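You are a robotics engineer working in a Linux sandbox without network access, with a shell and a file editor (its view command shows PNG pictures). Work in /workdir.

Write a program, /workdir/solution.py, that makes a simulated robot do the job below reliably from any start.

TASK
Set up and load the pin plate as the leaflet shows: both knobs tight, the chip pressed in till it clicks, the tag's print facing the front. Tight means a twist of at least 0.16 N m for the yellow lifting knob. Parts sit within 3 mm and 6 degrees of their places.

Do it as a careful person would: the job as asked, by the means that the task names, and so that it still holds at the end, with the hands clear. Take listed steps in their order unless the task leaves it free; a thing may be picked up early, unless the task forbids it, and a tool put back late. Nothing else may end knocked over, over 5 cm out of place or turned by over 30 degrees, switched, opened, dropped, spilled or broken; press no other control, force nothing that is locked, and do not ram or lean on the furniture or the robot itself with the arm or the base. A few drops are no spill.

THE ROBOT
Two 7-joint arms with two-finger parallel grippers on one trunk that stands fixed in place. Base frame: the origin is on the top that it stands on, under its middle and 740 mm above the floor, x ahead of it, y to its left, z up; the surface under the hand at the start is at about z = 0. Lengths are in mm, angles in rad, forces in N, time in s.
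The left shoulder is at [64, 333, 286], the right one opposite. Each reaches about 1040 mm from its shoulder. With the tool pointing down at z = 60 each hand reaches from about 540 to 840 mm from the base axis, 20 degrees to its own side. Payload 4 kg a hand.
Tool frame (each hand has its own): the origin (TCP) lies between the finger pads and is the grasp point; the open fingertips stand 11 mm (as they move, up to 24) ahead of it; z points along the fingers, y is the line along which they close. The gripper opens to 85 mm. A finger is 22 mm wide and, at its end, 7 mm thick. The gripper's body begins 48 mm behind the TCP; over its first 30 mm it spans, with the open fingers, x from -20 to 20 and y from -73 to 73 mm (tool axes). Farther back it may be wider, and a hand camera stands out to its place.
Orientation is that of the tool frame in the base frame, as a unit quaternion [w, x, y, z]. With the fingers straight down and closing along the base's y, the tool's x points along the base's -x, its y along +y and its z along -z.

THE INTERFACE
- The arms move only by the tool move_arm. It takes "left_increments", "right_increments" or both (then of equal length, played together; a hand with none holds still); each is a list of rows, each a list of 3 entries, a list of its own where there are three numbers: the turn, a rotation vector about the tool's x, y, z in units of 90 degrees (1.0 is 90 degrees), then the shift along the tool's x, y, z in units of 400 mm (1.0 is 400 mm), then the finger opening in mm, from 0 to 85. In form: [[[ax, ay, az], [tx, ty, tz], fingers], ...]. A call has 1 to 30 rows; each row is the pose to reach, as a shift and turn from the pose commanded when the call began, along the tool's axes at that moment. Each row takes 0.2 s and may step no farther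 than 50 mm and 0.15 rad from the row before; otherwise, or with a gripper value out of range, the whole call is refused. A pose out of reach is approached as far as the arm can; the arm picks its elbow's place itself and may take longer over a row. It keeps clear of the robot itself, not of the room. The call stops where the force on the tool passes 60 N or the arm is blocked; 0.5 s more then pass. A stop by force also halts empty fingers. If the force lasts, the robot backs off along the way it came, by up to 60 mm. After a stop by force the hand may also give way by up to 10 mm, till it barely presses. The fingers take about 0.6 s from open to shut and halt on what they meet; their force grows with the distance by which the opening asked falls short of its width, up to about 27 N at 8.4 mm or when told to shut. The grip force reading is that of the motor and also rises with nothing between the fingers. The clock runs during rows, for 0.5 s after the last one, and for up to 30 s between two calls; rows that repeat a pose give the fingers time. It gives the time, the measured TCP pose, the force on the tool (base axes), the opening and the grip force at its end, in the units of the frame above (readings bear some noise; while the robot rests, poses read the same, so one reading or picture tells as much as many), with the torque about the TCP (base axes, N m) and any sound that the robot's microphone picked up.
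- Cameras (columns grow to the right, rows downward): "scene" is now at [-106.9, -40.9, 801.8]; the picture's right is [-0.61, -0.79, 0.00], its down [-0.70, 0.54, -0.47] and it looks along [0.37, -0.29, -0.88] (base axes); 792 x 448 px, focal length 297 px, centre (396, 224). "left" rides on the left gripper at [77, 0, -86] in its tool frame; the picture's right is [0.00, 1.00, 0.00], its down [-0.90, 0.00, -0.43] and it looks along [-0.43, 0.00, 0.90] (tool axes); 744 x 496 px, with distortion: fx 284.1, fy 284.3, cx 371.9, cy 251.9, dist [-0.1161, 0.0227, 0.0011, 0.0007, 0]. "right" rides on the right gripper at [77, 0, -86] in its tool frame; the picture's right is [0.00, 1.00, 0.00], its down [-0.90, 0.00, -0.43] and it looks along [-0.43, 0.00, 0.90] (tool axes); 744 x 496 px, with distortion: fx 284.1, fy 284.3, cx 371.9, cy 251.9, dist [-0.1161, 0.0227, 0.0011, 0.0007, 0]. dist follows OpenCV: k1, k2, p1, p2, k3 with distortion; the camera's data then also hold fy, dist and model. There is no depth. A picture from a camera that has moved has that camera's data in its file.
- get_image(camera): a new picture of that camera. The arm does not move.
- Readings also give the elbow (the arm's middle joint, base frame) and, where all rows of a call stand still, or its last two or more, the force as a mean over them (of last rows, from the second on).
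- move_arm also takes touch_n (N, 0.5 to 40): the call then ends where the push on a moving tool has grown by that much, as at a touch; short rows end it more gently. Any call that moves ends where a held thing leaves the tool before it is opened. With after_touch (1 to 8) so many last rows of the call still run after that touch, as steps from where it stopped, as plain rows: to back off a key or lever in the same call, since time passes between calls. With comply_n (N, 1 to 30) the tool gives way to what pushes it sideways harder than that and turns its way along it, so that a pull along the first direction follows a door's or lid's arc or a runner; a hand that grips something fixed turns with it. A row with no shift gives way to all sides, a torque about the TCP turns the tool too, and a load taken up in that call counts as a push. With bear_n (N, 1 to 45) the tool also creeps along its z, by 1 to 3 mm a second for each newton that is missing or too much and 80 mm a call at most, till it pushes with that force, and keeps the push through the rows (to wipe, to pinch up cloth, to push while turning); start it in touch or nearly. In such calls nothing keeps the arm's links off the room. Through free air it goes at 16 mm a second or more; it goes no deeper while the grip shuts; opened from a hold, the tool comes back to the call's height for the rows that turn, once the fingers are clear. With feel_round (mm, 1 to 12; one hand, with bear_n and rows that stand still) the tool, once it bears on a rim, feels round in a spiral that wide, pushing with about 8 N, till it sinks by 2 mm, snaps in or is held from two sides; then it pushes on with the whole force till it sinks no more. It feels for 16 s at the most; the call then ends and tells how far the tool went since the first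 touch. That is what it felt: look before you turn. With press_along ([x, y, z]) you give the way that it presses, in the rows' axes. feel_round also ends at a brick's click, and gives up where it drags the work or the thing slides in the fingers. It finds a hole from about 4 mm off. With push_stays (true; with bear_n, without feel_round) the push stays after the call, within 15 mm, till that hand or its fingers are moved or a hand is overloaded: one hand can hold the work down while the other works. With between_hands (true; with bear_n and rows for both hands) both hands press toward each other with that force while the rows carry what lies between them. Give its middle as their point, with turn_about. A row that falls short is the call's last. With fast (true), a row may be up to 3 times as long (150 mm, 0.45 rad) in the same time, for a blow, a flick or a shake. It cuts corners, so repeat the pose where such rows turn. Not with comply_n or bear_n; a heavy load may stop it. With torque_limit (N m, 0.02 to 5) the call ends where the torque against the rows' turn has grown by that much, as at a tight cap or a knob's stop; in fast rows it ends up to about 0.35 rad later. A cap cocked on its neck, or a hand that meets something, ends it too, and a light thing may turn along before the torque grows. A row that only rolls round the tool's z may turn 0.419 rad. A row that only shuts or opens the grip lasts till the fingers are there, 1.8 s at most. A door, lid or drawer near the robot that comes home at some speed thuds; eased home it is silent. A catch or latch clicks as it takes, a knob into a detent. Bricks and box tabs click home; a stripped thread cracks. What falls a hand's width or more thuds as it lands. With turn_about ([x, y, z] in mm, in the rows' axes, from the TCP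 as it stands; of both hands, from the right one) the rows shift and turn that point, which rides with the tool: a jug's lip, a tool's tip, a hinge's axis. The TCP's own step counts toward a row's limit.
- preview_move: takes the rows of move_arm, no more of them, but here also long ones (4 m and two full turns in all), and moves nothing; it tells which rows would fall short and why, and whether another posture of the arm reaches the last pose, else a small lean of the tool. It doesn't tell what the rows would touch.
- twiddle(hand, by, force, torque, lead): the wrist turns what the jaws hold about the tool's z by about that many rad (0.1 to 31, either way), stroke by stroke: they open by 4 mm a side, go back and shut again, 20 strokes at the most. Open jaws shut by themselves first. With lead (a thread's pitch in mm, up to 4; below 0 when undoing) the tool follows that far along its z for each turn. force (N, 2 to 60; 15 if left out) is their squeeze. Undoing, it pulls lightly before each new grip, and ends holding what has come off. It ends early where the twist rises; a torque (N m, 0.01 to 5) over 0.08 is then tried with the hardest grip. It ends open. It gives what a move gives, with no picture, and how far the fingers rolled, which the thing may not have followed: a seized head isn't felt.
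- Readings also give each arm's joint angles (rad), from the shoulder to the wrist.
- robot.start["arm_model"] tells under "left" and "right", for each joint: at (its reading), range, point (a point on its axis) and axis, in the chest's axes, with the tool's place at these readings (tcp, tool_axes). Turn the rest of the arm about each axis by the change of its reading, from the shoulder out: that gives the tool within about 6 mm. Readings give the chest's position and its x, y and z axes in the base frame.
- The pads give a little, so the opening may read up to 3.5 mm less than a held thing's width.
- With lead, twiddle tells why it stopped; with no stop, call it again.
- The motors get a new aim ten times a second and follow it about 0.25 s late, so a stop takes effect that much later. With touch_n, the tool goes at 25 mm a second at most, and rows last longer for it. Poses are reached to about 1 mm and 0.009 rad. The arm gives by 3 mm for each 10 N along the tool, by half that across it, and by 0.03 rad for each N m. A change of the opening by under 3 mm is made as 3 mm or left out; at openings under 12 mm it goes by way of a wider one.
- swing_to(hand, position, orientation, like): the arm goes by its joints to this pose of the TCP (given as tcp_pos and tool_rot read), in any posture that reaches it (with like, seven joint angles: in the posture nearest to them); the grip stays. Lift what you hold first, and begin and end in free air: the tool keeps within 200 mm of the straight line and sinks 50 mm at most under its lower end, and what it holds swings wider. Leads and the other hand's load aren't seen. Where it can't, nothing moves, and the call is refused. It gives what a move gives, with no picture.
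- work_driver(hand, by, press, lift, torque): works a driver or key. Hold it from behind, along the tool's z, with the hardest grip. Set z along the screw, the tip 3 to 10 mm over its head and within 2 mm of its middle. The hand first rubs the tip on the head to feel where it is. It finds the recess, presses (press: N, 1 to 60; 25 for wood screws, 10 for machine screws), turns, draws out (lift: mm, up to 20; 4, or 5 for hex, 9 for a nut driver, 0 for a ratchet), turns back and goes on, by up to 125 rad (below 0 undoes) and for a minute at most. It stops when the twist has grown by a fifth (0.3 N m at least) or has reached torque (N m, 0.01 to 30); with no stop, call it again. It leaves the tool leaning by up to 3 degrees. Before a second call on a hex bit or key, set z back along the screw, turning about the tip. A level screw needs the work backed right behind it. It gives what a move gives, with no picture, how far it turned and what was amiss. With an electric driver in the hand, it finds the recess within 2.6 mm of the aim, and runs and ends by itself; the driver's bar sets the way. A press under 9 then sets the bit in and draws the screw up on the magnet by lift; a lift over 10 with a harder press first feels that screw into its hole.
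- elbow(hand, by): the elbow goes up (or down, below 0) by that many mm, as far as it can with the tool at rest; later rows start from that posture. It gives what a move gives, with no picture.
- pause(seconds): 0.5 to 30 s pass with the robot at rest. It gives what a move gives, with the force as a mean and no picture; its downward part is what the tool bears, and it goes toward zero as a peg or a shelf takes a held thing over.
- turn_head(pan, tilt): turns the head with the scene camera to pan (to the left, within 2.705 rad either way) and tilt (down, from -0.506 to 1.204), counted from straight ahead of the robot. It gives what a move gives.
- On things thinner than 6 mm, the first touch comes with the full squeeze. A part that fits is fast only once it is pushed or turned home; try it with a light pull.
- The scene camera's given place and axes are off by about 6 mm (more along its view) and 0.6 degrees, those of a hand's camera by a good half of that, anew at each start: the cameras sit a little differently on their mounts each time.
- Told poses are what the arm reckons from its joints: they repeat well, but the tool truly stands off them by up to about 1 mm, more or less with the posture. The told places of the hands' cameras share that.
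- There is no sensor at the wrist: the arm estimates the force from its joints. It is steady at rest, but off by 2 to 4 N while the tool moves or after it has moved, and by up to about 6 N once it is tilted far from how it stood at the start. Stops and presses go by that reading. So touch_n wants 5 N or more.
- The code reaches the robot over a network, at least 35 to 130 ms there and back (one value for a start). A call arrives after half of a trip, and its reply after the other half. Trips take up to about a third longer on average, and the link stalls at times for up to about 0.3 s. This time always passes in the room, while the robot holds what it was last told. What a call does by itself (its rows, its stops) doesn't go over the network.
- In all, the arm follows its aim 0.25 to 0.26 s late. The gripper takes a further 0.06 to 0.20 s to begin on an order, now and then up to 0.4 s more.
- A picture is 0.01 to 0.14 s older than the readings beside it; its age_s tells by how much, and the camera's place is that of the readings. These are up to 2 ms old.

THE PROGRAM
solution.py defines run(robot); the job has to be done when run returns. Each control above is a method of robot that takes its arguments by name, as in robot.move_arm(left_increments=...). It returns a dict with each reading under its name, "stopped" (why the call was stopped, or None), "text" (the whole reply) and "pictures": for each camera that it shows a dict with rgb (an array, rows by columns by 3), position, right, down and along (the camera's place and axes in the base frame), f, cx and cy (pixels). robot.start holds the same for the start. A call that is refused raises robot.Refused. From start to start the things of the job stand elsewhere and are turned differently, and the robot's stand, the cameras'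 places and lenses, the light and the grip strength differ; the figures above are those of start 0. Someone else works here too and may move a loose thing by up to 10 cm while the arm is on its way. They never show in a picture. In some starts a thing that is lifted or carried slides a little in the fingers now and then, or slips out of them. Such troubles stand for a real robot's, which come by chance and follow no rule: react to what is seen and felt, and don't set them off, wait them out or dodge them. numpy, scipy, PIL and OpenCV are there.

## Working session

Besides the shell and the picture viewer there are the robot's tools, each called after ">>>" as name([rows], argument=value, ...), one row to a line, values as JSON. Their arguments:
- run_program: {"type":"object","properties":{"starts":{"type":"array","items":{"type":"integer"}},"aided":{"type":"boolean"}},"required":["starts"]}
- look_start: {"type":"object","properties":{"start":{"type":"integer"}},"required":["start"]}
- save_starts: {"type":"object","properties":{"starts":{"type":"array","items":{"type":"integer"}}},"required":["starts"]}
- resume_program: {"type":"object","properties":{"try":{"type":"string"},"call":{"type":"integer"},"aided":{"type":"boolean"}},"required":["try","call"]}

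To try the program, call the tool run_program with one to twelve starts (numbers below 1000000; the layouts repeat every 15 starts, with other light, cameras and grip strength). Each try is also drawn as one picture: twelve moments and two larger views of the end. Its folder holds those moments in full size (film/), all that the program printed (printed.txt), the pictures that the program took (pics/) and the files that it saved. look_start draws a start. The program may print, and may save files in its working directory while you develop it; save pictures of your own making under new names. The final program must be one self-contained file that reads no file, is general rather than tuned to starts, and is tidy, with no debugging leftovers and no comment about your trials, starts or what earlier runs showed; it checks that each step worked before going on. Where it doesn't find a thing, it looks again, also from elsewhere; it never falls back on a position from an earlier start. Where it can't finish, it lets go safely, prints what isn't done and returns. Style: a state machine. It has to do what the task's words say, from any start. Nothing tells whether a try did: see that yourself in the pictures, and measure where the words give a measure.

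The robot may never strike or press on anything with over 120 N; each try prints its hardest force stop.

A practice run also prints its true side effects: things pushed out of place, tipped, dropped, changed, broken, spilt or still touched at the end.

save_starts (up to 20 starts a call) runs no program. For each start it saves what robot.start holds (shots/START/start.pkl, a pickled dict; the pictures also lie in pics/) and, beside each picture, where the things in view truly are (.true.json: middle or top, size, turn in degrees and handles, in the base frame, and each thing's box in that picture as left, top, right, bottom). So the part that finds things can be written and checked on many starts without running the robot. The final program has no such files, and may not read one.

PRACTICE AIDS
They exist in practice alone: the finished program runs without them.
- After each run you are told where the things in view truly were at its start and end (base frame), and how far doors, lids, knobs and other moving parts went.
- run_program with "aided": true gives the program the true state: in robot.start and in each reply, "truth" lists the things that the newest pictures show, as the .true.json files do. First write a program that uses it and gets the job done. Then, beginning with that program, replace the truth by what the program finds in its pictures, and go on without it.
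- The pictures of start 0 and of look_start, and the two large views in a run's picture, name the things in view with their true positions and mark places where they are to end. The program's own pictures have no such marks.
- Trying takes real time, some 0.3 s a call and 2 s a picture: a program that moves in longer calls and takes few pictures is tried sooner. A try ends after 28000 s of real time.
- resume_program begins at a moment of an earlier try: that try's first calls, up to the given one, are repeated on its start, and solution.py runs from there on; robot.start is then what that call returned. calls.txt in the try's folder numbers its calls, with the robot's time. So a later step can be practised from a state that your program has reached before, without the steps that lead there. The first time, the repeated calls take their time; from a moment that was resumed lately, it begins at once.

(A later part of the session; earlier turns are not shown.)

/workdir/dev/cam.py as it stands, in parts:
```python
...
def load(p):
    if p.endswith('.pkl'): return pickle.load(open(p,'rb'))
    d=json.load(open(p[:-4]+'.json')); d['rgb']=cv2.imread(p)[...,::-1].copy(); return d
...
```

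View /workdir/runs/043_start52/film.png

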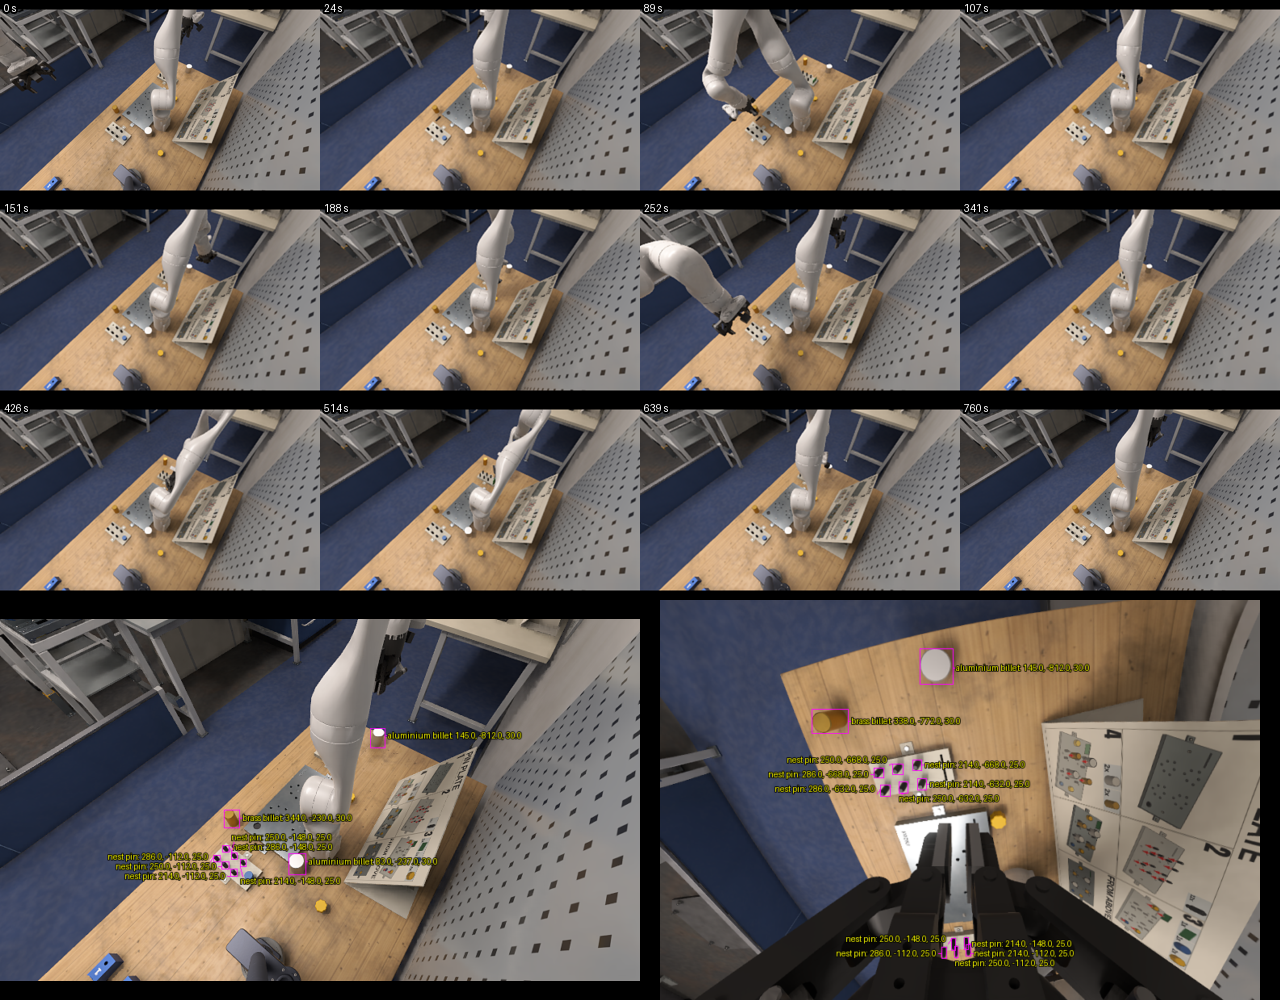

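```bash
cd /workdir; awk '/^FETCH tag \[228.8/{f=1} f' runs/043_start52/log.txt | cut -c1-260 | head -24; grep -n "picture" runs/043_start52/log.txt | awk '$2==165 || $2==167 || $2==174'; cat src/44_parts.py
```

```text
FETCH tag [228.8   7.3   1.2]L->[ 170.  -650.8   26.7] RELAY right c4.8 open62 pick(l56 h180) place(l-34 h180) foot[10. -0. 50.]
    310 t721 move_ r 2  pos [228.3   8.7 113. ] F [-1.7  0.5 -1.6] T [-0.3  -0.08  0.27] op 62.7 gf 0.0 q   
    311 t724 swing r   pos [569.1 247.4 210.9] F [-2.6  2.9  0.6] T [-0.32  0.05 -0.22] op 62.7 gf 0.0 q [ 1.33  0.92  0.44  1.21  0.78  0.63 -1.92]  
    312 t731 swing r   pos [418.3  70.8 110.5] F [ 0.1 -0.7  0.6] T [0.08 0.06 0.06] op 62.7 gf 0.0 q [ 0.5   0.9   0.13  1.47  2.21 -1.26 -0.76]  
    313 t733 swing r   pos [252.2   7.6 106. ] F [ 0.2 -1.8 -0.8] T [ 0.11  0.16 -0.14] op 62.7 gf 0.0 q [ 0.65  1.    0.01  1.42  2.61 -1.59 -0.4 ]  
    314 t733 picture 71 right truth [('green order tag', [228.0, 8.0, 2.0], 90, 90.0)]
  sighted [228.62   7.09   1.25] moved [-0.2  -0.19  0.  ] score 0.64 [('green order tag', [228.0, 8.0, 2.0], 90, 90.0)]
    315 t734 move_ r 3  pos [252.2   7.   35.3] F [-1.6 -0.1 -0.4] T [-0.01  0.02  0.13] op 62.7 gf 0.1 q   
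    316 t734 picture 72 right truth [('green order tag', [228.0, 8.0, 2.0], 90, 90.0)]
  sighted [228.31   7.21   1.25] moved [-0.3   0.12  0.  ] score 0.65 [('green order tag', [228.0, 8.0, 2.0], 90, 90.0)]
    317 t735 move_ r 1  pos [251.7   6.8  35.7] F [-0.8 -1.7 -0.1] T [ 0.02  0.04 -0.1 ] op 62.7 gf 0.1 q   
    318 t736 move_ r 4 {'touch_n': 10} pos [251.1   7.5  20.6] F [-0.3  0.1  0.2] T [-0.1   0.1   0.22] op 62.7 gf 0.1 q [ 0.65  1.16  0.    1.38  2.62 -1.49 -0.34]  
    319 t738 move_ r 2  pos [251.6   7.1  20.9] F [0.5 1.1 0.1] T [-0.14  0.16  0.26] op 50.2 gf 35.0 q   
LIFT
    320 t739 move_ r 3  pos [251.7   7.3  36.5] F [-0.2  0.2 -1.2] T [-0.13  0.11  0.02] op 50.2 gf 34.8 q   
    321 t740 move_ r 3  pos [251.3   7.1 106.8] F [-1.   0.8 -1.1] T [-0.11  0.05  0.24] op 50.2 gf 34.4 q   
CARRY
    322 t745 swing r   pos [ 358.  -320.3  139.2] F [-0.6 -0.1 -0.6] T [0.02 0.15 0.01] op 50.2 gf 35.1 q [-0.68  0.8  -0.02  1.95  2.48 -1.35  1.01]  
    323 t748 swing r   pos [ 323.2 -592.3  155. ] F [-0.9  1.4  1.3] T [-0.29  0.03 -0.09] op 0.0 gf 19.0 q [-1.13  0.48  0.07  1.93  2.54 -1.05  1.47] stopped (right hand): the held thing left the tool; the commanded pose is now the measured one 
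PRINT carry: the right arm did not arrive: stopped (right hand): the held thing left the tool; the commanded pose is now the measured one
RECOVER
    324 t749 move_ r 2  pos [ 324.3 -591.   153.5] F [-1.2 -0.2  1.3] T [-0.24  0.04  0.05] op 0.0 gf 28.1 q   heard: thud, thud
    325 t750 move_ r 2  pos [ 324.3 -591.   153.5] F [-1.3 -0.3  1.3] T [-0.23  0.03  0.05] op 7.9 gf 0.1 q   
LEAVE
220:    165 t411 picture 47 right truth []
223:    167 t412 picture 48 right truth [('nest pin', [214.0, -668.0, 25.0], 0, 90.0), ('nest pin', [214.0, -632.0, 25.0], 0, 90.0)]
234:    174 t421 picture 49 right truth [('green order tag', [133.0, -504.0, 109.0], 90, 122.0)]
# ----------------------------------------- finding parts by their outlines

# How well an outline has to agree for a part to have stayed where it was put, to be seen, and to be certain.
STAYED, SEEN, CERTAIN = 0.21, 0.33, 0.42
LEGIBLE = 0.75
COLOURS = {
    PIN: lambda red, blue, light: light < -0.55,
    TAG: lambda red, blue, light: (red < -0.28) & (blue < 0.18),
    CHIP: lambda red, blue, light: (blue > 0.47) & (light > -0.9),
    KNOB: lambda red, blue, light: (blue < -0.3) & (blue < -0.5 - 1.8 * red),
    BRASS: lambda red, blue, light: (blue < -0.2) & (blue > -0.65 - 1.8 * red),
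    ALUMINIUM: lambda red, blue, light: (red < -0.1) & (blue > 0.15) & (blue < 0.45) & (light > -0.6),
}


def in_sight(points, eye, parts, margin):
    """Whether the line from each point to `eye` misses all the parts by a margin."""
    line = points + np.multiply.outer(np.arange(0, 140, 5), unit(eye - points))
    hidden = np.zeros(points.shape[:-1], bool)
    for part in parts:
        hidden |= part.contains(line, margin).any(0)
    return ~hidden


def outline(part, eye, plate):
    """The ends (n, 2, 3) of short pieces of the part's edges, as far as they are in sight from `eye`."""
    kind = part.kind
    if kind is TAG:
        corners = np.array(list(itertools.product((-1, 1), (-1, 1), (0, 1)))) * (kind.radius, TAG_WIDTH / 2, kind.length)
        lines = [(a, b) for a, b in itertools.combinations(corners, 2) if (a != b).sum() == 1]
        chains = []
    else:
        x, y, _ = (eye - part.foot) @ part.frame
        aside = np.arccos(min(kind.radius / max(np.hypot(x, y), 1e-6), 1))
        lines = [(r * out + z * UP, next_r * out + next_z * UP)
                 for out in level(np.arctan2(y, x) + vec(-aside, aside))
                 for (z, r), (next_z, next_r) in zip(kind.profile, kind.profile[1:]) if next_z > z]
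        chains = [r * level(np.linspace(0, 2 * np.pi, 25)) + z * UP for z, r in kind.profile]
    chains += [np.linspace(a, b, int(norm(b - a) / 3) + 2) for a, b in lines]
    ends = part.foot + np.concatenate([np.stack([chain[:-1], chain[1:]], 1) for chain in chains]) @ part.frame.T
    middles = ends.mean(1)
    sight = middles + unit(eye - middles) * vec(1.5, 3, 5, 8, 12, 18, 25, 35)[:, None, None]
    return ends[~part.contains(sight, -0.35).any(0) & ~plate.hides(middles, eye)]


def blanked(view, parts, plate):
    """A copy of the view in which these parts are blanked out."""
    cover = np.zeros_like(view.free)
    for part in parts:
        pixels = view.project(outline(part, view.origin, plate)).reshape(-1, 2)
        if len(pixels) and unit(part.middle - view.origin) @ view.axes[:, 2] > 0.4:
            cv2.fillConvexPoly(cover, cv2.convexHull(pixels.round().astype(np.int32)), 1)
    rest = copy.copy(view)
    rest.free = view.free * (1 - cv2.dilate(cover, np.ones((5, 5), np.uint8)))
    rest.edges, rest.tints = view.edges * rest.free[..., None], view.tints
    return rest


def agreement(part, views, plate, motions=np.zeros((1, 6))):
    """How well (up to 1) the part's outline lies on edges in the views,
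    after each small motion: a shift, and a turn about its middle."""
    total, weight = np.zeros(len(motions)), 30.0
    for view in views:
        u, v = view.project(part.middle)
        if not (0 < u < view.free.shape[1] and 0 < v < view.free.shape[0]):
            continue
        ends = outline(part, view.origin, plate)
        if not len(ends):
            continue
        middles = ends.mean(1)
        pixels = view.project(middles)
        du, dv = (view.project(ends[:, 1]) - view.project(ends[:, 0])).T
        length = np.hypot(du, dv) + 1e-6
        flows = [*np.eye(3), *(np.cross(axis, middles - part.middle) for axis in np.eye(3))]
        slopes = np.stack([view.project(middles + 0.01 * flow) - pixels for flow in flows]) / 0.01
        edges = cv2.remap(view.edges, (pixels + np.tensordot(motions, slopes, 1)).astype(np.float32), None, cv2.INTER_LINEAR)
        total += edges[..., 0] @ ((dv ** 2 - du ** 2) / length) - edges[..., 1] @ (2 * du * dv / length)
        weight += length @ view.sample(middles[None])[1][0]
    return total / weight


def fit(part, views, plate, shifts, spin=np.zeros(3), passes=2):
    """Moves a part till its outline suits the views best: either way along each of the
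    vectors `shifts`, and by the turn `spin`. Gives the part, and its agreement."""
    ways = np.array([(*shift, 0, 0, 0) for shift in shifts] + [(0, 0, 0, *spin)], float)
    step = min(1.3 * norm(view.origin - part.middle) / view.focal[0] for view in views)
    for last in np.arange(passes) == 1:
        counts = np.ceil((norm(ways[:, :3]) + norm(ways[:, 3:]) * part.kind.length / 2) / step).astype(int)
        shares = itertools.product(*(np.arange(-count, count + 1) / max(count, 1) for count in counts))
        motions = np.array(list(shares)) @ ways
        scores = agreement(part, views, plate, motions)
        weights = np.maximum(scores - scores.max() + 0.08 * last + 1e-9, 0)
        part = part.moved(*np.average(motions, 0, weights).reshape(2, 3))
        ways, step = 2.5 * ways / np.maximum(counts, 2.5)[:, None], step / 2.5
    return part, scores.max()


def fit_resting(part, views, plate, reach, passes=2):
    """Fits a part that may slide and turn on the top that it rests on."""
    round_from_above = part.kind is not TAG and part.on_end and not part.leaning
    return fit(part, views, plate, reach * np.eye(3)[:2], UP * (0.0 if round_from_above else 0.13), passes)


def fit_free(part, views, plate, spreads=(6, 6, 4, 3, 2, 1.5, 1, 0.5)):
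    """Fits a part that may be askew in any way, by random motions of these sizes in turn."""
    kind, random = part.kind, np.random.default_rng(0)
    for spread in spreads:
        motions = random.normal(0, spread, (1000, 6)) * random.uniform(0, 1, (1000, 1)) * np.repeat((1, 2 / kind.length), 3)
        scores = agreement(part, views, plate, motions)
        part = part.moved(*motions[scores.argmax()].reshape(2, 3))
    if kind is TAG:
        return part, scores.max()
    x, y, z = -part.axis if len(kind.profile) == 2 and part.axis[2] < 0 else part.axis
    tilt = np.arctan2(np.hypot(x, y), z)
    square = np.round(tilt / (np.pi / 2)) * np.pi / 2
    frame = about(2, np.arctan2(y, x)) @ about(1, square if abs(tilt - square) < 4 / kind.length else tilt)
    return centred(kind, part.middle, frame), scores.max()


def above_floor(part, plate):
    return part.middle[2] > plate.floor(part.middle) + part.kind.radius - 2.5


def second_look(part, score, views, plate):
    """The part as it was fitted or, where that suits the views clearly better, askew."""
    if score > 0.5 and not part.lying and part.kind is not TAG:
        return part
    propped = [part.moved(10 * UP, 0.45 * way) for way in level(HEADINGS[::6]) if part.lying]
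    askew, better = max((fit_free(guess, views, plate) for guess in [part, *propped]), key=lambda find: find[1])
    plausible = norm(askew.middle - part.middle) < 0.35 * part.kind.length and above_floor(askew, plate)
    return askew if askew.tilt > 0.12 and plausible and better > max(score + 0.06, CERTAIN) else part


def resting(kind, lying):
    """The ways that a part can rest on a flat top: the height of its middle, and its frames."""
    ends = (0.0, np.pi) if len(kind.profile) > 2 else (0.0,)
    headings = np.arange(0, np.pi, np.pi / 12) if lying or kind is TAG else (0.0,)
    frames = [about(2, heading) @ about(1, end - lying * np.pi / 2) for heading in headings for end in ends]
    return kind.radius if lying else kind.length / 2, frames


def share(views, plate, points, colour, doubt=0.0):
    """Of the views that show each point, and `doubt` more, the share in which it has a colour."""
    votes, count = 0.0, doubt
    for view in views:
        tints, shown = view.sample(points, view.tints)
        shown &= ~plate.hides(points, view.origin)
        votes, count = votes + shown * colour(*np.moveaxis(tints, -1, 0)), count + shown
    return (votes / np.maximum(count, 2)).astype(np.float32)


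def seeds(kind, height, views, plate, bench):
    """Places where the middle of such a part may be at this height over the floor, the likeliest first."""
    points = bench.points + (plate.floor(bench.points) + height)[..., None] * UP
    votes = share(views, plate, points + max(height - 5, 0) * UP, COLOURS[kind])
    core = cv2.blur(votes, (max(int(kind.radius / MAP_STEP), 2),) * 2)
    rank = core + cv2.GaussianBlur(votes, (0, 0), 6 / MAP_STEP) - 0.5 * cv2.GaussianBlur(votes, (0, 0), 30 / MAP_STEP)
    rank[(core < 0.55) | ~bench.open] = 0
    while rank.max() > 0:
        i, j = np.unravel_index(rank.argmax(), rank.shape)
        cv2.circle(rank, (int(j), int(i)), int(13 / MAP_STEP), 0, -1)
        yield points[i, j]


def overlap(a, b):
    return a.contains(b.balls()[:, :3], 0.5 * b.kind.radius).any()


def best_pose(kind, spot, views, plate, postures):
    """The resting pose near a spot that suits the views best, and its agreement."""
    finds = []
    for height, frames in (resting(kind, lying) for lying in postures):
        middle = vec(*spot[:2], plate.floor(spot) + height)
        finds += [fit(centred(kind, middle, frame), views, plate, 9 * np.eye(3)[:2], passes=1)
                  for frame in frames]
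    return max(finds, key=lambda find: find[1])


def search(kind, count, views, plate, bench, known):
    """Up to `count` parts of a kind that rest on the bench, the plate or a rack, besides those known."""
    views, finds = [blanked(view, known, plate) for view in views], []
    for lying, most in ((False, 400), (True, 100)):
        for seed in itertools.islice(seeds(kind, resting(kind, lying)[0], views, plate, bench), most):
            certain = [part for part, score in finds if score > CERTAIN]
            if len(certain) >= count:
                break
            if any(part.contains(seed, 4) for part in known + certain):
                continue
            part, score = best_pose(kind, seed, views, plate, [lying])
            if score > 0.75 * SEEN and not any(overlap(other, part) for other in known + certain):
                finds.append(fit_resting(best_pose(kind, part.middle, views, plate, [False, True])[0], views, plate, 2))
    parts = []
    for part, score in sorted(finds, key=lambda find: -find[1]):
        if score > SEEN and len(parts) < count and not any(overlap(other, part) for other in known + parts):
            parts.append(second_look(part, score, views, plate))
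    return parts


def blobs(kind, views, plate, bench):
    """Places at any height where the views agree on a lump of the kind's colour, the likeliest first."""
    steps = vec(5, MAP_STEP, MAP_STEP)
    points = bench.points + np.arange(3, 100, steps[0])[:, None, None, None] * UP
    votes = np.stack([share(views, plate, layer, COLOURS[kind], 3) ** 3 for layer in points])
    votes *= bench.open & (points[..., 2] > plate.floor(bench.points))
    size = max(0.7 * kind.radius, 4)
    rank = gaussian_filter(votes, size / steps, mode="constant") - 2 * gaussian_filter(votes, 3 * size / steps, mode="constant")
    tops = (rank == maximum_filter(rank, 7)) & (rank > 0.02)
    return points[tops][np.argsort(-rank[tops])]


def search_askew(kind, views, plate, bench, known):
    """A part that leans on something or lies on top of other parts: a list of one, or of none."""
    views, finds = [blanked(view, known, plate) for view in views], []
    for spot in blobs(kind, views, plate, bench)[:6]:
        near = sorted(views, key=lambda view: norm(view.origin - spot))[:8]
        rough = [fit_free(centred(kind, spot, frame), near, plate, (8, 6, 4)) for frame in Rotation.random(60, 0).as_matrix()]
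        fine = [fit_free(part, views, plate) for part, _ in sorted(rough, key=lambda find: -find[1])[:4]]
        finds += [(part, score) for part, score in fine
                  if score > SEEN and above_floor(part, plate) and not any(overlap(other, part) for other in known)]
        if any(score > CERTAIN for _, score in finds):
            break
    return [part for part, _ in sorted(finds, key=lambda find: -find[1])[:1]]


def lettering(tag, views, plate):
    """How well (up to 1) the tag's front matches its two lines of white print, in the view that matches best."""
    y, z = np.meshgrid(np.arange(-20, 20.5), np.arange(4, 44.5))
    points = tag.foot + np.stack([np.full_like(y, TAG.radius), y, z], -1) @ tag.frame.T
    printed = (np.abs(z - 37) < 4.5) & (np.abs(y) < 19) | (np.abs(z - 25) < 4.5) & (np.abs(y) < 12)
    matches = [0.0]
    for view in views:
        tints, shown = view.sample(points, view.tints)
        shown &= ~plate.hides(points, view.origin)
        white, green = gaussian_filter(tints[..., 0] + tints[..., 2], 1.5), COLOURS[TAG](*np.moveaxis(tints, -1, 0))
        if unit(view.origin - tag.middle) @ tag.frame[:, 0] < 0.2 or shown.mean() < 0.65:
            continue
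        if green[shown & ~printed].mean() > 0.6 and white[shown & printed].mean() > white[shown & ~printed].mean() + 0.1:
            matches.append(np.corrcoef(white[shown], gaussian_filter(1.0 * printed, 1.5)[shown])[0, 1])
    return max(matches)


def read_tag(tag, views, plate):
    """The tag with its frame set by its print, as far as the views show that."""
    turns = [about(2, a) @ about(0, b) for a in (0, np.pi) for b in np.arange(4) * np.pi / 2]
    variants = [tag.moved(np.zeros(3), tag.frame @ turn_of(t)) for t in turns]
    scores = [lettering(variant, views, plate) for variant in variants]
    if max(scores) > LEGIBLE:
        return variants[np.argmax(scores)]
    return variants[4] if tag.frame[2, 0] > 0.8 else tag
```

```bash
cd /workdir; sed -n 1,40p dev/t92.py; cat dev/plib.py | head -60; cat src/40_view.py; ls runs/043_start52 | head -20; ls runs/043_start52/state*
```

```text
# offline: a tag that stands wrongly (upside down, on its side) in the slot or elsewhere
import os;os.environ['LIB']='1'
exec(open('/workdir/dev/t90.py').read())
def overlap_of(g):
    if g.width<10: return ''
    n=g.part.frame[:,0]*np.sign(g.part.frame[2,0]);return ' ov%.1f'%(((vec((-11,0,fingertip(g.width)),(11,0,fingertip(g.width)))-g.part.foot)@n).max()+1.5)
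J=setup(int(sys.argv[1]));c=J.cell;base=[(p.kind,p.foot,p.frame) for p in c.parts]
for where in ('slot','rack','plate','bench'):
  for name,R in (('upside',about(0,np.pi)),('upside-back',about(1,np.pi)),('side',about(0,np.pi/2))):
    c.parts=[Part(k,f.copy(),m.copy()) for k,f,m in base]
    for g in J.goals:
        g.part=None;g.done=False
        if g.step==1:
            p=next(p for p in J.loose() if p.kind is PIN);p.put(g.place);g.part=p;g.done=True
    g=next(g for g in J.goals if g.place.kind is TAG);p=next(p for p in c.parts if p.kind is TAG)
    m={'slot':g.place.middle,'rack':rack_places(c.plate)[-1].place.middle,'plate':c.plate.at((-60,-140),44),'bench':c.plate.at((-55,-275),24)}[where]
    if where=='bench': m=c.plate.at((-70,-290),24)
    p.put(centred(TAG,m+UP*(name=='side'),about(2,c.plate.yaw)@R));J.stuck=[];c.drags=[];c.tried=[];seq=[];E=[];t0=time.process_time()
    for _ in range(5):
        c.holds={};t=(p.upright and c.plan([p],g)) or c.plan([p],g) or c.relay(p,g)
        if not t: seq.append('NONE');break
        E+=[low(t.pick),low(t.place)]
        seq.append('%s c%.1f w%.0f shy%.0f foot%s'%('goal' if t.goal.step else 'up' if t.goal.place.upright else 'flat' if t.goal.place.lying else 'side',t.cost,t.grasp.width,t.grasp.shy,overlap_of(t.grasp)))
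        p.put(t.goal.place)
        if t.goal.step: break
        c.tried.append(t.goal.place)
    print(where,name,seq,'elbow %.0f'%min(E+[999]),'%.0fs'%(time.process_time()-t0),flush=True)
exec(open('/workdir/dev/rlib.py').read())
import json,os
CAMAX=np.array([[0,1,0],[-0.9,0,-0.43],[-0.43,0,0.9]],float).T;CAMAX=Rotation.from_matrix(CAMAX/norm(CAMAX.T)).as_matrix()
def plist(run):
    fs=[os.path.basename(f)[:-4].split('_') for f in glob.glob('/workdir/runs/%s/pics/*.png'%run)]
    return sorted((int(n),s) for n,s in fs if s!='scene' and int(n)>0)
def pload(run,n,s,mount,opening=85):
    p=json.load(open('/workdir/runs/%s/pics/%03d_%s.json'%(run,n,s)));p['rgb']=cv2.imread('/workdir/runs/%s/pics/%03d_%s.png'%(run,n,s))[...,::-1]
    A=np.array([p['right'],p['down'],p['along']]).T;axes=Rotation.from_matrix(A@CAMAX.T).as_matrix()
    h=types.SimpleNamespace(pos=np.array(p['position'])-axes@CAMERA,axes=axes,opening=opening)
    return mkview(p,h,s,mount)
def pjob(run):
    st=pickle.load(open('/workdir/shots/0/start.pkl','rb'))
    J=Job(types.SimpleNamespace(start=st));c=J.cell
    V=[pload(run,n,s,np.zeros(6)) for n,s in plist(run)[:9]]
    c._find_plate(V)
    root=c.hands["right"].arm.root
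    J.goals=sorted(leaflet_goals(c.plate), key=lambda goal: (goal.step, norm(goal.place.foot - root)))
    return J
# ------------------------------------------------------------------ vision

SPHERE = unit(np.array([point for point in itertools.product(range(-2, 3), repeat=3) if any(point)], float))


class View:
    """A picture with its camera. `told` is the camera's pose as the robot gives it, and
    `free` marks the pixels that are not taken up by the `balls` of the robot itself."""

    def __init__(self, picture, side, mount, balls):
        self.side = side
        self.rgb = np.asarray(picture["rgb"], np.float32)
        self.focal = vec(picture["f"], picture.get("fy", picture["f"]))
        self.centre = vec(picture["cx"], picture["cy"])
        self.dist = np.array(picture.get("dist", np.zeros(5)), float)
        axes = np.array([picture["right"], picture["down"], picture["along"]], float).T
        self.told = np.array(picture["position"], float), Rotation.from_matrix(axes).as_matrix()
        self.correct(mount)
        self.free = np.zeros(self.rgb.shape[:2], np.uint8)
        self.free[2:-2, 2:-2] = 1
        self.holes = np.zeros((0, 3)), np.zeros((0, 2))
        for *middle, radius in balls:
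            self.cover(middle + (radius + 1) * SPHERE)

    def cover(self, points):
        """Masks the part of the picture that a convex body with these corners takes up."""
        points = points[(points - self.origin) @ self.axes[:, 2] > 20]
        if len(points):
            cv2.fillConvexPoly(self.free, cv2.convexHull(self.project(points).round().astype(np.int32)), 0)

    @cached_property
    def edges(self):
        """Each pixel's edge as a vector at twice the angle of its normal, of length 0 to 1."""
        tone = cv2.GaussianBlur(np.log(self.rgb + 25), (0, 0), 0.8)
        gx, gy = cv2.Sobel(tone, -1, 1, 0) / 8, cv2.Sobel(tone, -1, 0, 1) / 8
        steep = np.sqrt((gx ** 2 + gy ** 2).sum(-1)) + 1e-6
        doubled = np.dstack([(gx ** 2 - gy ** 2).sum(-1), 2 * (gx * gy).sum(-1)])
        return doubled * (self.free / (steep * (steep + 0.06)))[..., None]

    @cached_property
    def tints(self):
        """How much redder, bluer and lighter than the bench's wood each pixel is, as logarithms."""
        r, g, b = np.moveaxis(np.log(cv2.GaussianBlur(self.rgb, (0, 0), 0.8) + 5), -1, 0)
        tints = np.dstack([r - g, b - g, g])
        values, shown = self.sample(grid(*WORK_AREA, 6.0, 0.0), tints)
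        red, blue, light = np.moveaxis(values, -1, 0)
        wooden = shown & (red > 0.08) & (red - blue > 0.3) & (blue > -0.6) & (light > 4.2)
        return tints - (np.median(values[wooden], 0) if wooden.sum() > 50 else vec(0.2, -0.3, 5.0))

    def correct(self, error):
        """Places the camera by a shift and a turn in its own axes."""
        origin, axes = self.told
        self.origin, self.axes = origin + axes @ error[:3], axes @ turn(error[3:])

    def project(self, points):
        """Pixels of points; those behind the camera or far aside land outside the picture."""
        seen = (np.asarray(points) - self.origin) @ self.axes
        depth = np.maximum(seen[..., 2], 1e-3)
        x, y = np.clip(seen[..., 0] / depth, -9, 9), np.clip(seen[..., 1] / depth, -9, 9)
        k1, k2, p1, p2, k3 = self.dist
        r2 = x * x + y * y
        near = np.minimum(r2, 4.5)
        scale = 1 + near * (k1 + near * (k2 + near * k3))
        bent = np.stack([x * scale + 2 * p1 * x * y + p2 * (r2 + 2 * x * x),
                         y * scale + 2 * p2 * x * y + p1 * (r2 + 2 * y * y)], -1)
        return bent * self.focal + self.centre

    def sample(self, points, image=None):
        """The picture's values at points (rows, columns, 3), and which of them it shows."""
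        pixels = self.project(points).astype(np.float32)
        values = cv2.remap(self.rgb if image is None else image, pixels, None, cv2.INTER_LINEAR)
        return values, cv2.remap(self.free, pixels, None, cv2.INTER_NEAREST) > 0


def grid(low, high, step, z):
    """Points of a level grid; rows run along x and columns along y."""
    x, y = np.meshgrid(np.arange(low[0], high[0] + step / 2, step),
                       np.arange(low[1], high[1] + step / 2, step), indexing="ij")
    return np.stack([x, y, np.full_like(x, z, float)], -1)


def ring_kernel(inner, outer):
    size = int(np.ceil(outer)) + 1
    r = np.hypot(*np.mgrid[-size:size + 1, -size:size + 1])
    kernel = (np.clip(outer - r + 0.5, 0, 1) - np.clip(inner - r + 0.5, 0, 1) * (inner > 0)).astype(np.float32)
    return kernel / kernel.sum()


def peaks(score, least, apart):
    """Rows and columns of the local maxima over `least`, the best first."""
    top = cv2.dilate(score, np.ones((2 * apart + 1,) * 2, np.uint8))
    found = np.argwhere((score >= top) & (score > least))
    return found[np.argsort(-score[tuple(found.T)])]


calls.txt
film
film.png
log.txt
p000.pkl
p001.pkl
p002.pkl
p003.pkl
p004.pkl
p005.pkl
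p006.pkl
p007.pkl
p008.pkl
p009.pkl
p010.pkl
p011.pkl
p012.pkl
p013.pkl
p014.pkl
p015.pkl
runs/043_start52/state0022.pkl
runs/043_start52/state0043.pkl
runs/043_start52/state0069.pkl
runs/043_start52/state0116.pkl
runs/043_start52/state0161.pkl
runs/043_start52/state0289.pkl
runs/043_start52/state0309.pkl
```

```bash
cd /workdir; cat dev/rlib.py; cat > dev/t93.py <<'EOF'
exec(open('/workdir/dev/rlib.py').read())
import cv2
ims=[]
for n in (47,48,49):
    s,p,h,t=pickle.load(open('/workdir/runs/043_start52/p%03d.pkl'%n,'rb'))
    ims.append(np.asarray(p['rgb'])[...,::-1])
cv2.imwrite('/workdir/pics/t93.png',np.vstack(ims))
EOF
python3 dev/t93.py
```

```text
exec(open('/workdir/dev/lib.py').read())
import re
BYNAME={k.name:k for k in KINDS}
NAMES={'nest pin':PIN,'green order tag':TAG,'blue data chip':CHIP,'yellow lifting knob':KNOB,'brass billet':BRASS,'aluminium billet':ALUMINIUM}
def surveys(run):
    """per survey: picture numbers, last call number"""
    out=[];on=False
    for l in open('/workdir/runs/%s/log.txt'%run):
        if l.startswith('SURVEY'): out.append([[],0]);on=True
        elif l[0]!=' ' : on=False
        elif on:
            m=re.match(r'\s+(\d+) t\d+ picture (\d+)',l)
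            if m: out[-1][0].append(int(m[2]));out[-1][1]=int(m[1])
    return out
def load_job(run,call):
    """the job as of the last choose before that call"""
    st=pickle.load(open('/workdir/shots/0/start.pkl','rb'))
    J=Job(types.SimpleNamespace(start=st));c=J.cell
    fs=sorted(glob.glob('/workdir/runs/%s/state*.pkl'%run));prev=[f for f in fs if int(f[-8:-4])<call]
    s=pickle.load(open(prev[-1] if prev else fs[0],'rb'))
    c.plate=Plate(*s['plate']);c.mounts=s['mounts'];c.bench=Bench.__new__(Bench);c.bench.__dict__.update(s['bench'])
    if prev:
        c.parts=[Part(BYNAME[k],f,m) for k,f,m in s['parts']];G=leaflet_goals(c.plate)
        for k,f,done,i in s['goals']:
            g=min(G,key=lambda g:norm(g.place.foot-f));g.done=done;g.part=None if i is None else c.parts[i];J.goals.append(g)
    def setq(h,q):
        p,a=h.arm.forward(q);c.readings[h.side+'_joint angles']=q;c.readings[h.side+'_tcp_pos']=p[7]
    for h in c.hands.values(): setq(h,c.parking[h.side]);h.swing=(lambda q,h=h:setq(h,q));h.grip=lambda o:0
    return J
def joints_at(run):
    Q={};out={}
    for l in open('/workdir/runs/%s/log.txt'%run):
        m=re.match(r'\s+\d+ t\d+ \w+ ([lr]) .* q \[([^\]]*)\]',l)
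        if m: Q[{'l':'left','r':'right'}[m[1]]]=[float(x) for x in m[2].split()]
        m=re.match(r'\s+(\d+) t\d+ picture (\d+)',l)
        if m: out[int(m[2])]=dict(Q)
    return out
def load_views(run,ids,c):
    V=[];T={};JQ=joints_at(run)
    for i in ids:
        s,p,h,t=pickle.load(open('/workdir/runs/%s/p%03d.pkl'%(run,i),'rb'))
        V.append(c.anchor(mkview(p,h,s,c.mounts[s],JQ[i])))
        t=t or [];t=t['things'] if isinstance(t,dict) else t
        for o in t:
            if o['name'] in NAMES: T[(o['name'],*o['centre'])]=o
    return V,list(T.values())
def crop(v,p,r,size):
    u=v.project(p);d=norm(p-v.origin);s=r*v.focal[0]/d
    M=np.float32([[2*s/size,0,u[0]-s],[0,2*s/size,u[1]-s]])
    return cv2.warpAffine(v.rgb,M,(size,size),flags=cv2.INTER_CUBIC|cv2.WARP_INVERSE_MAP)
```

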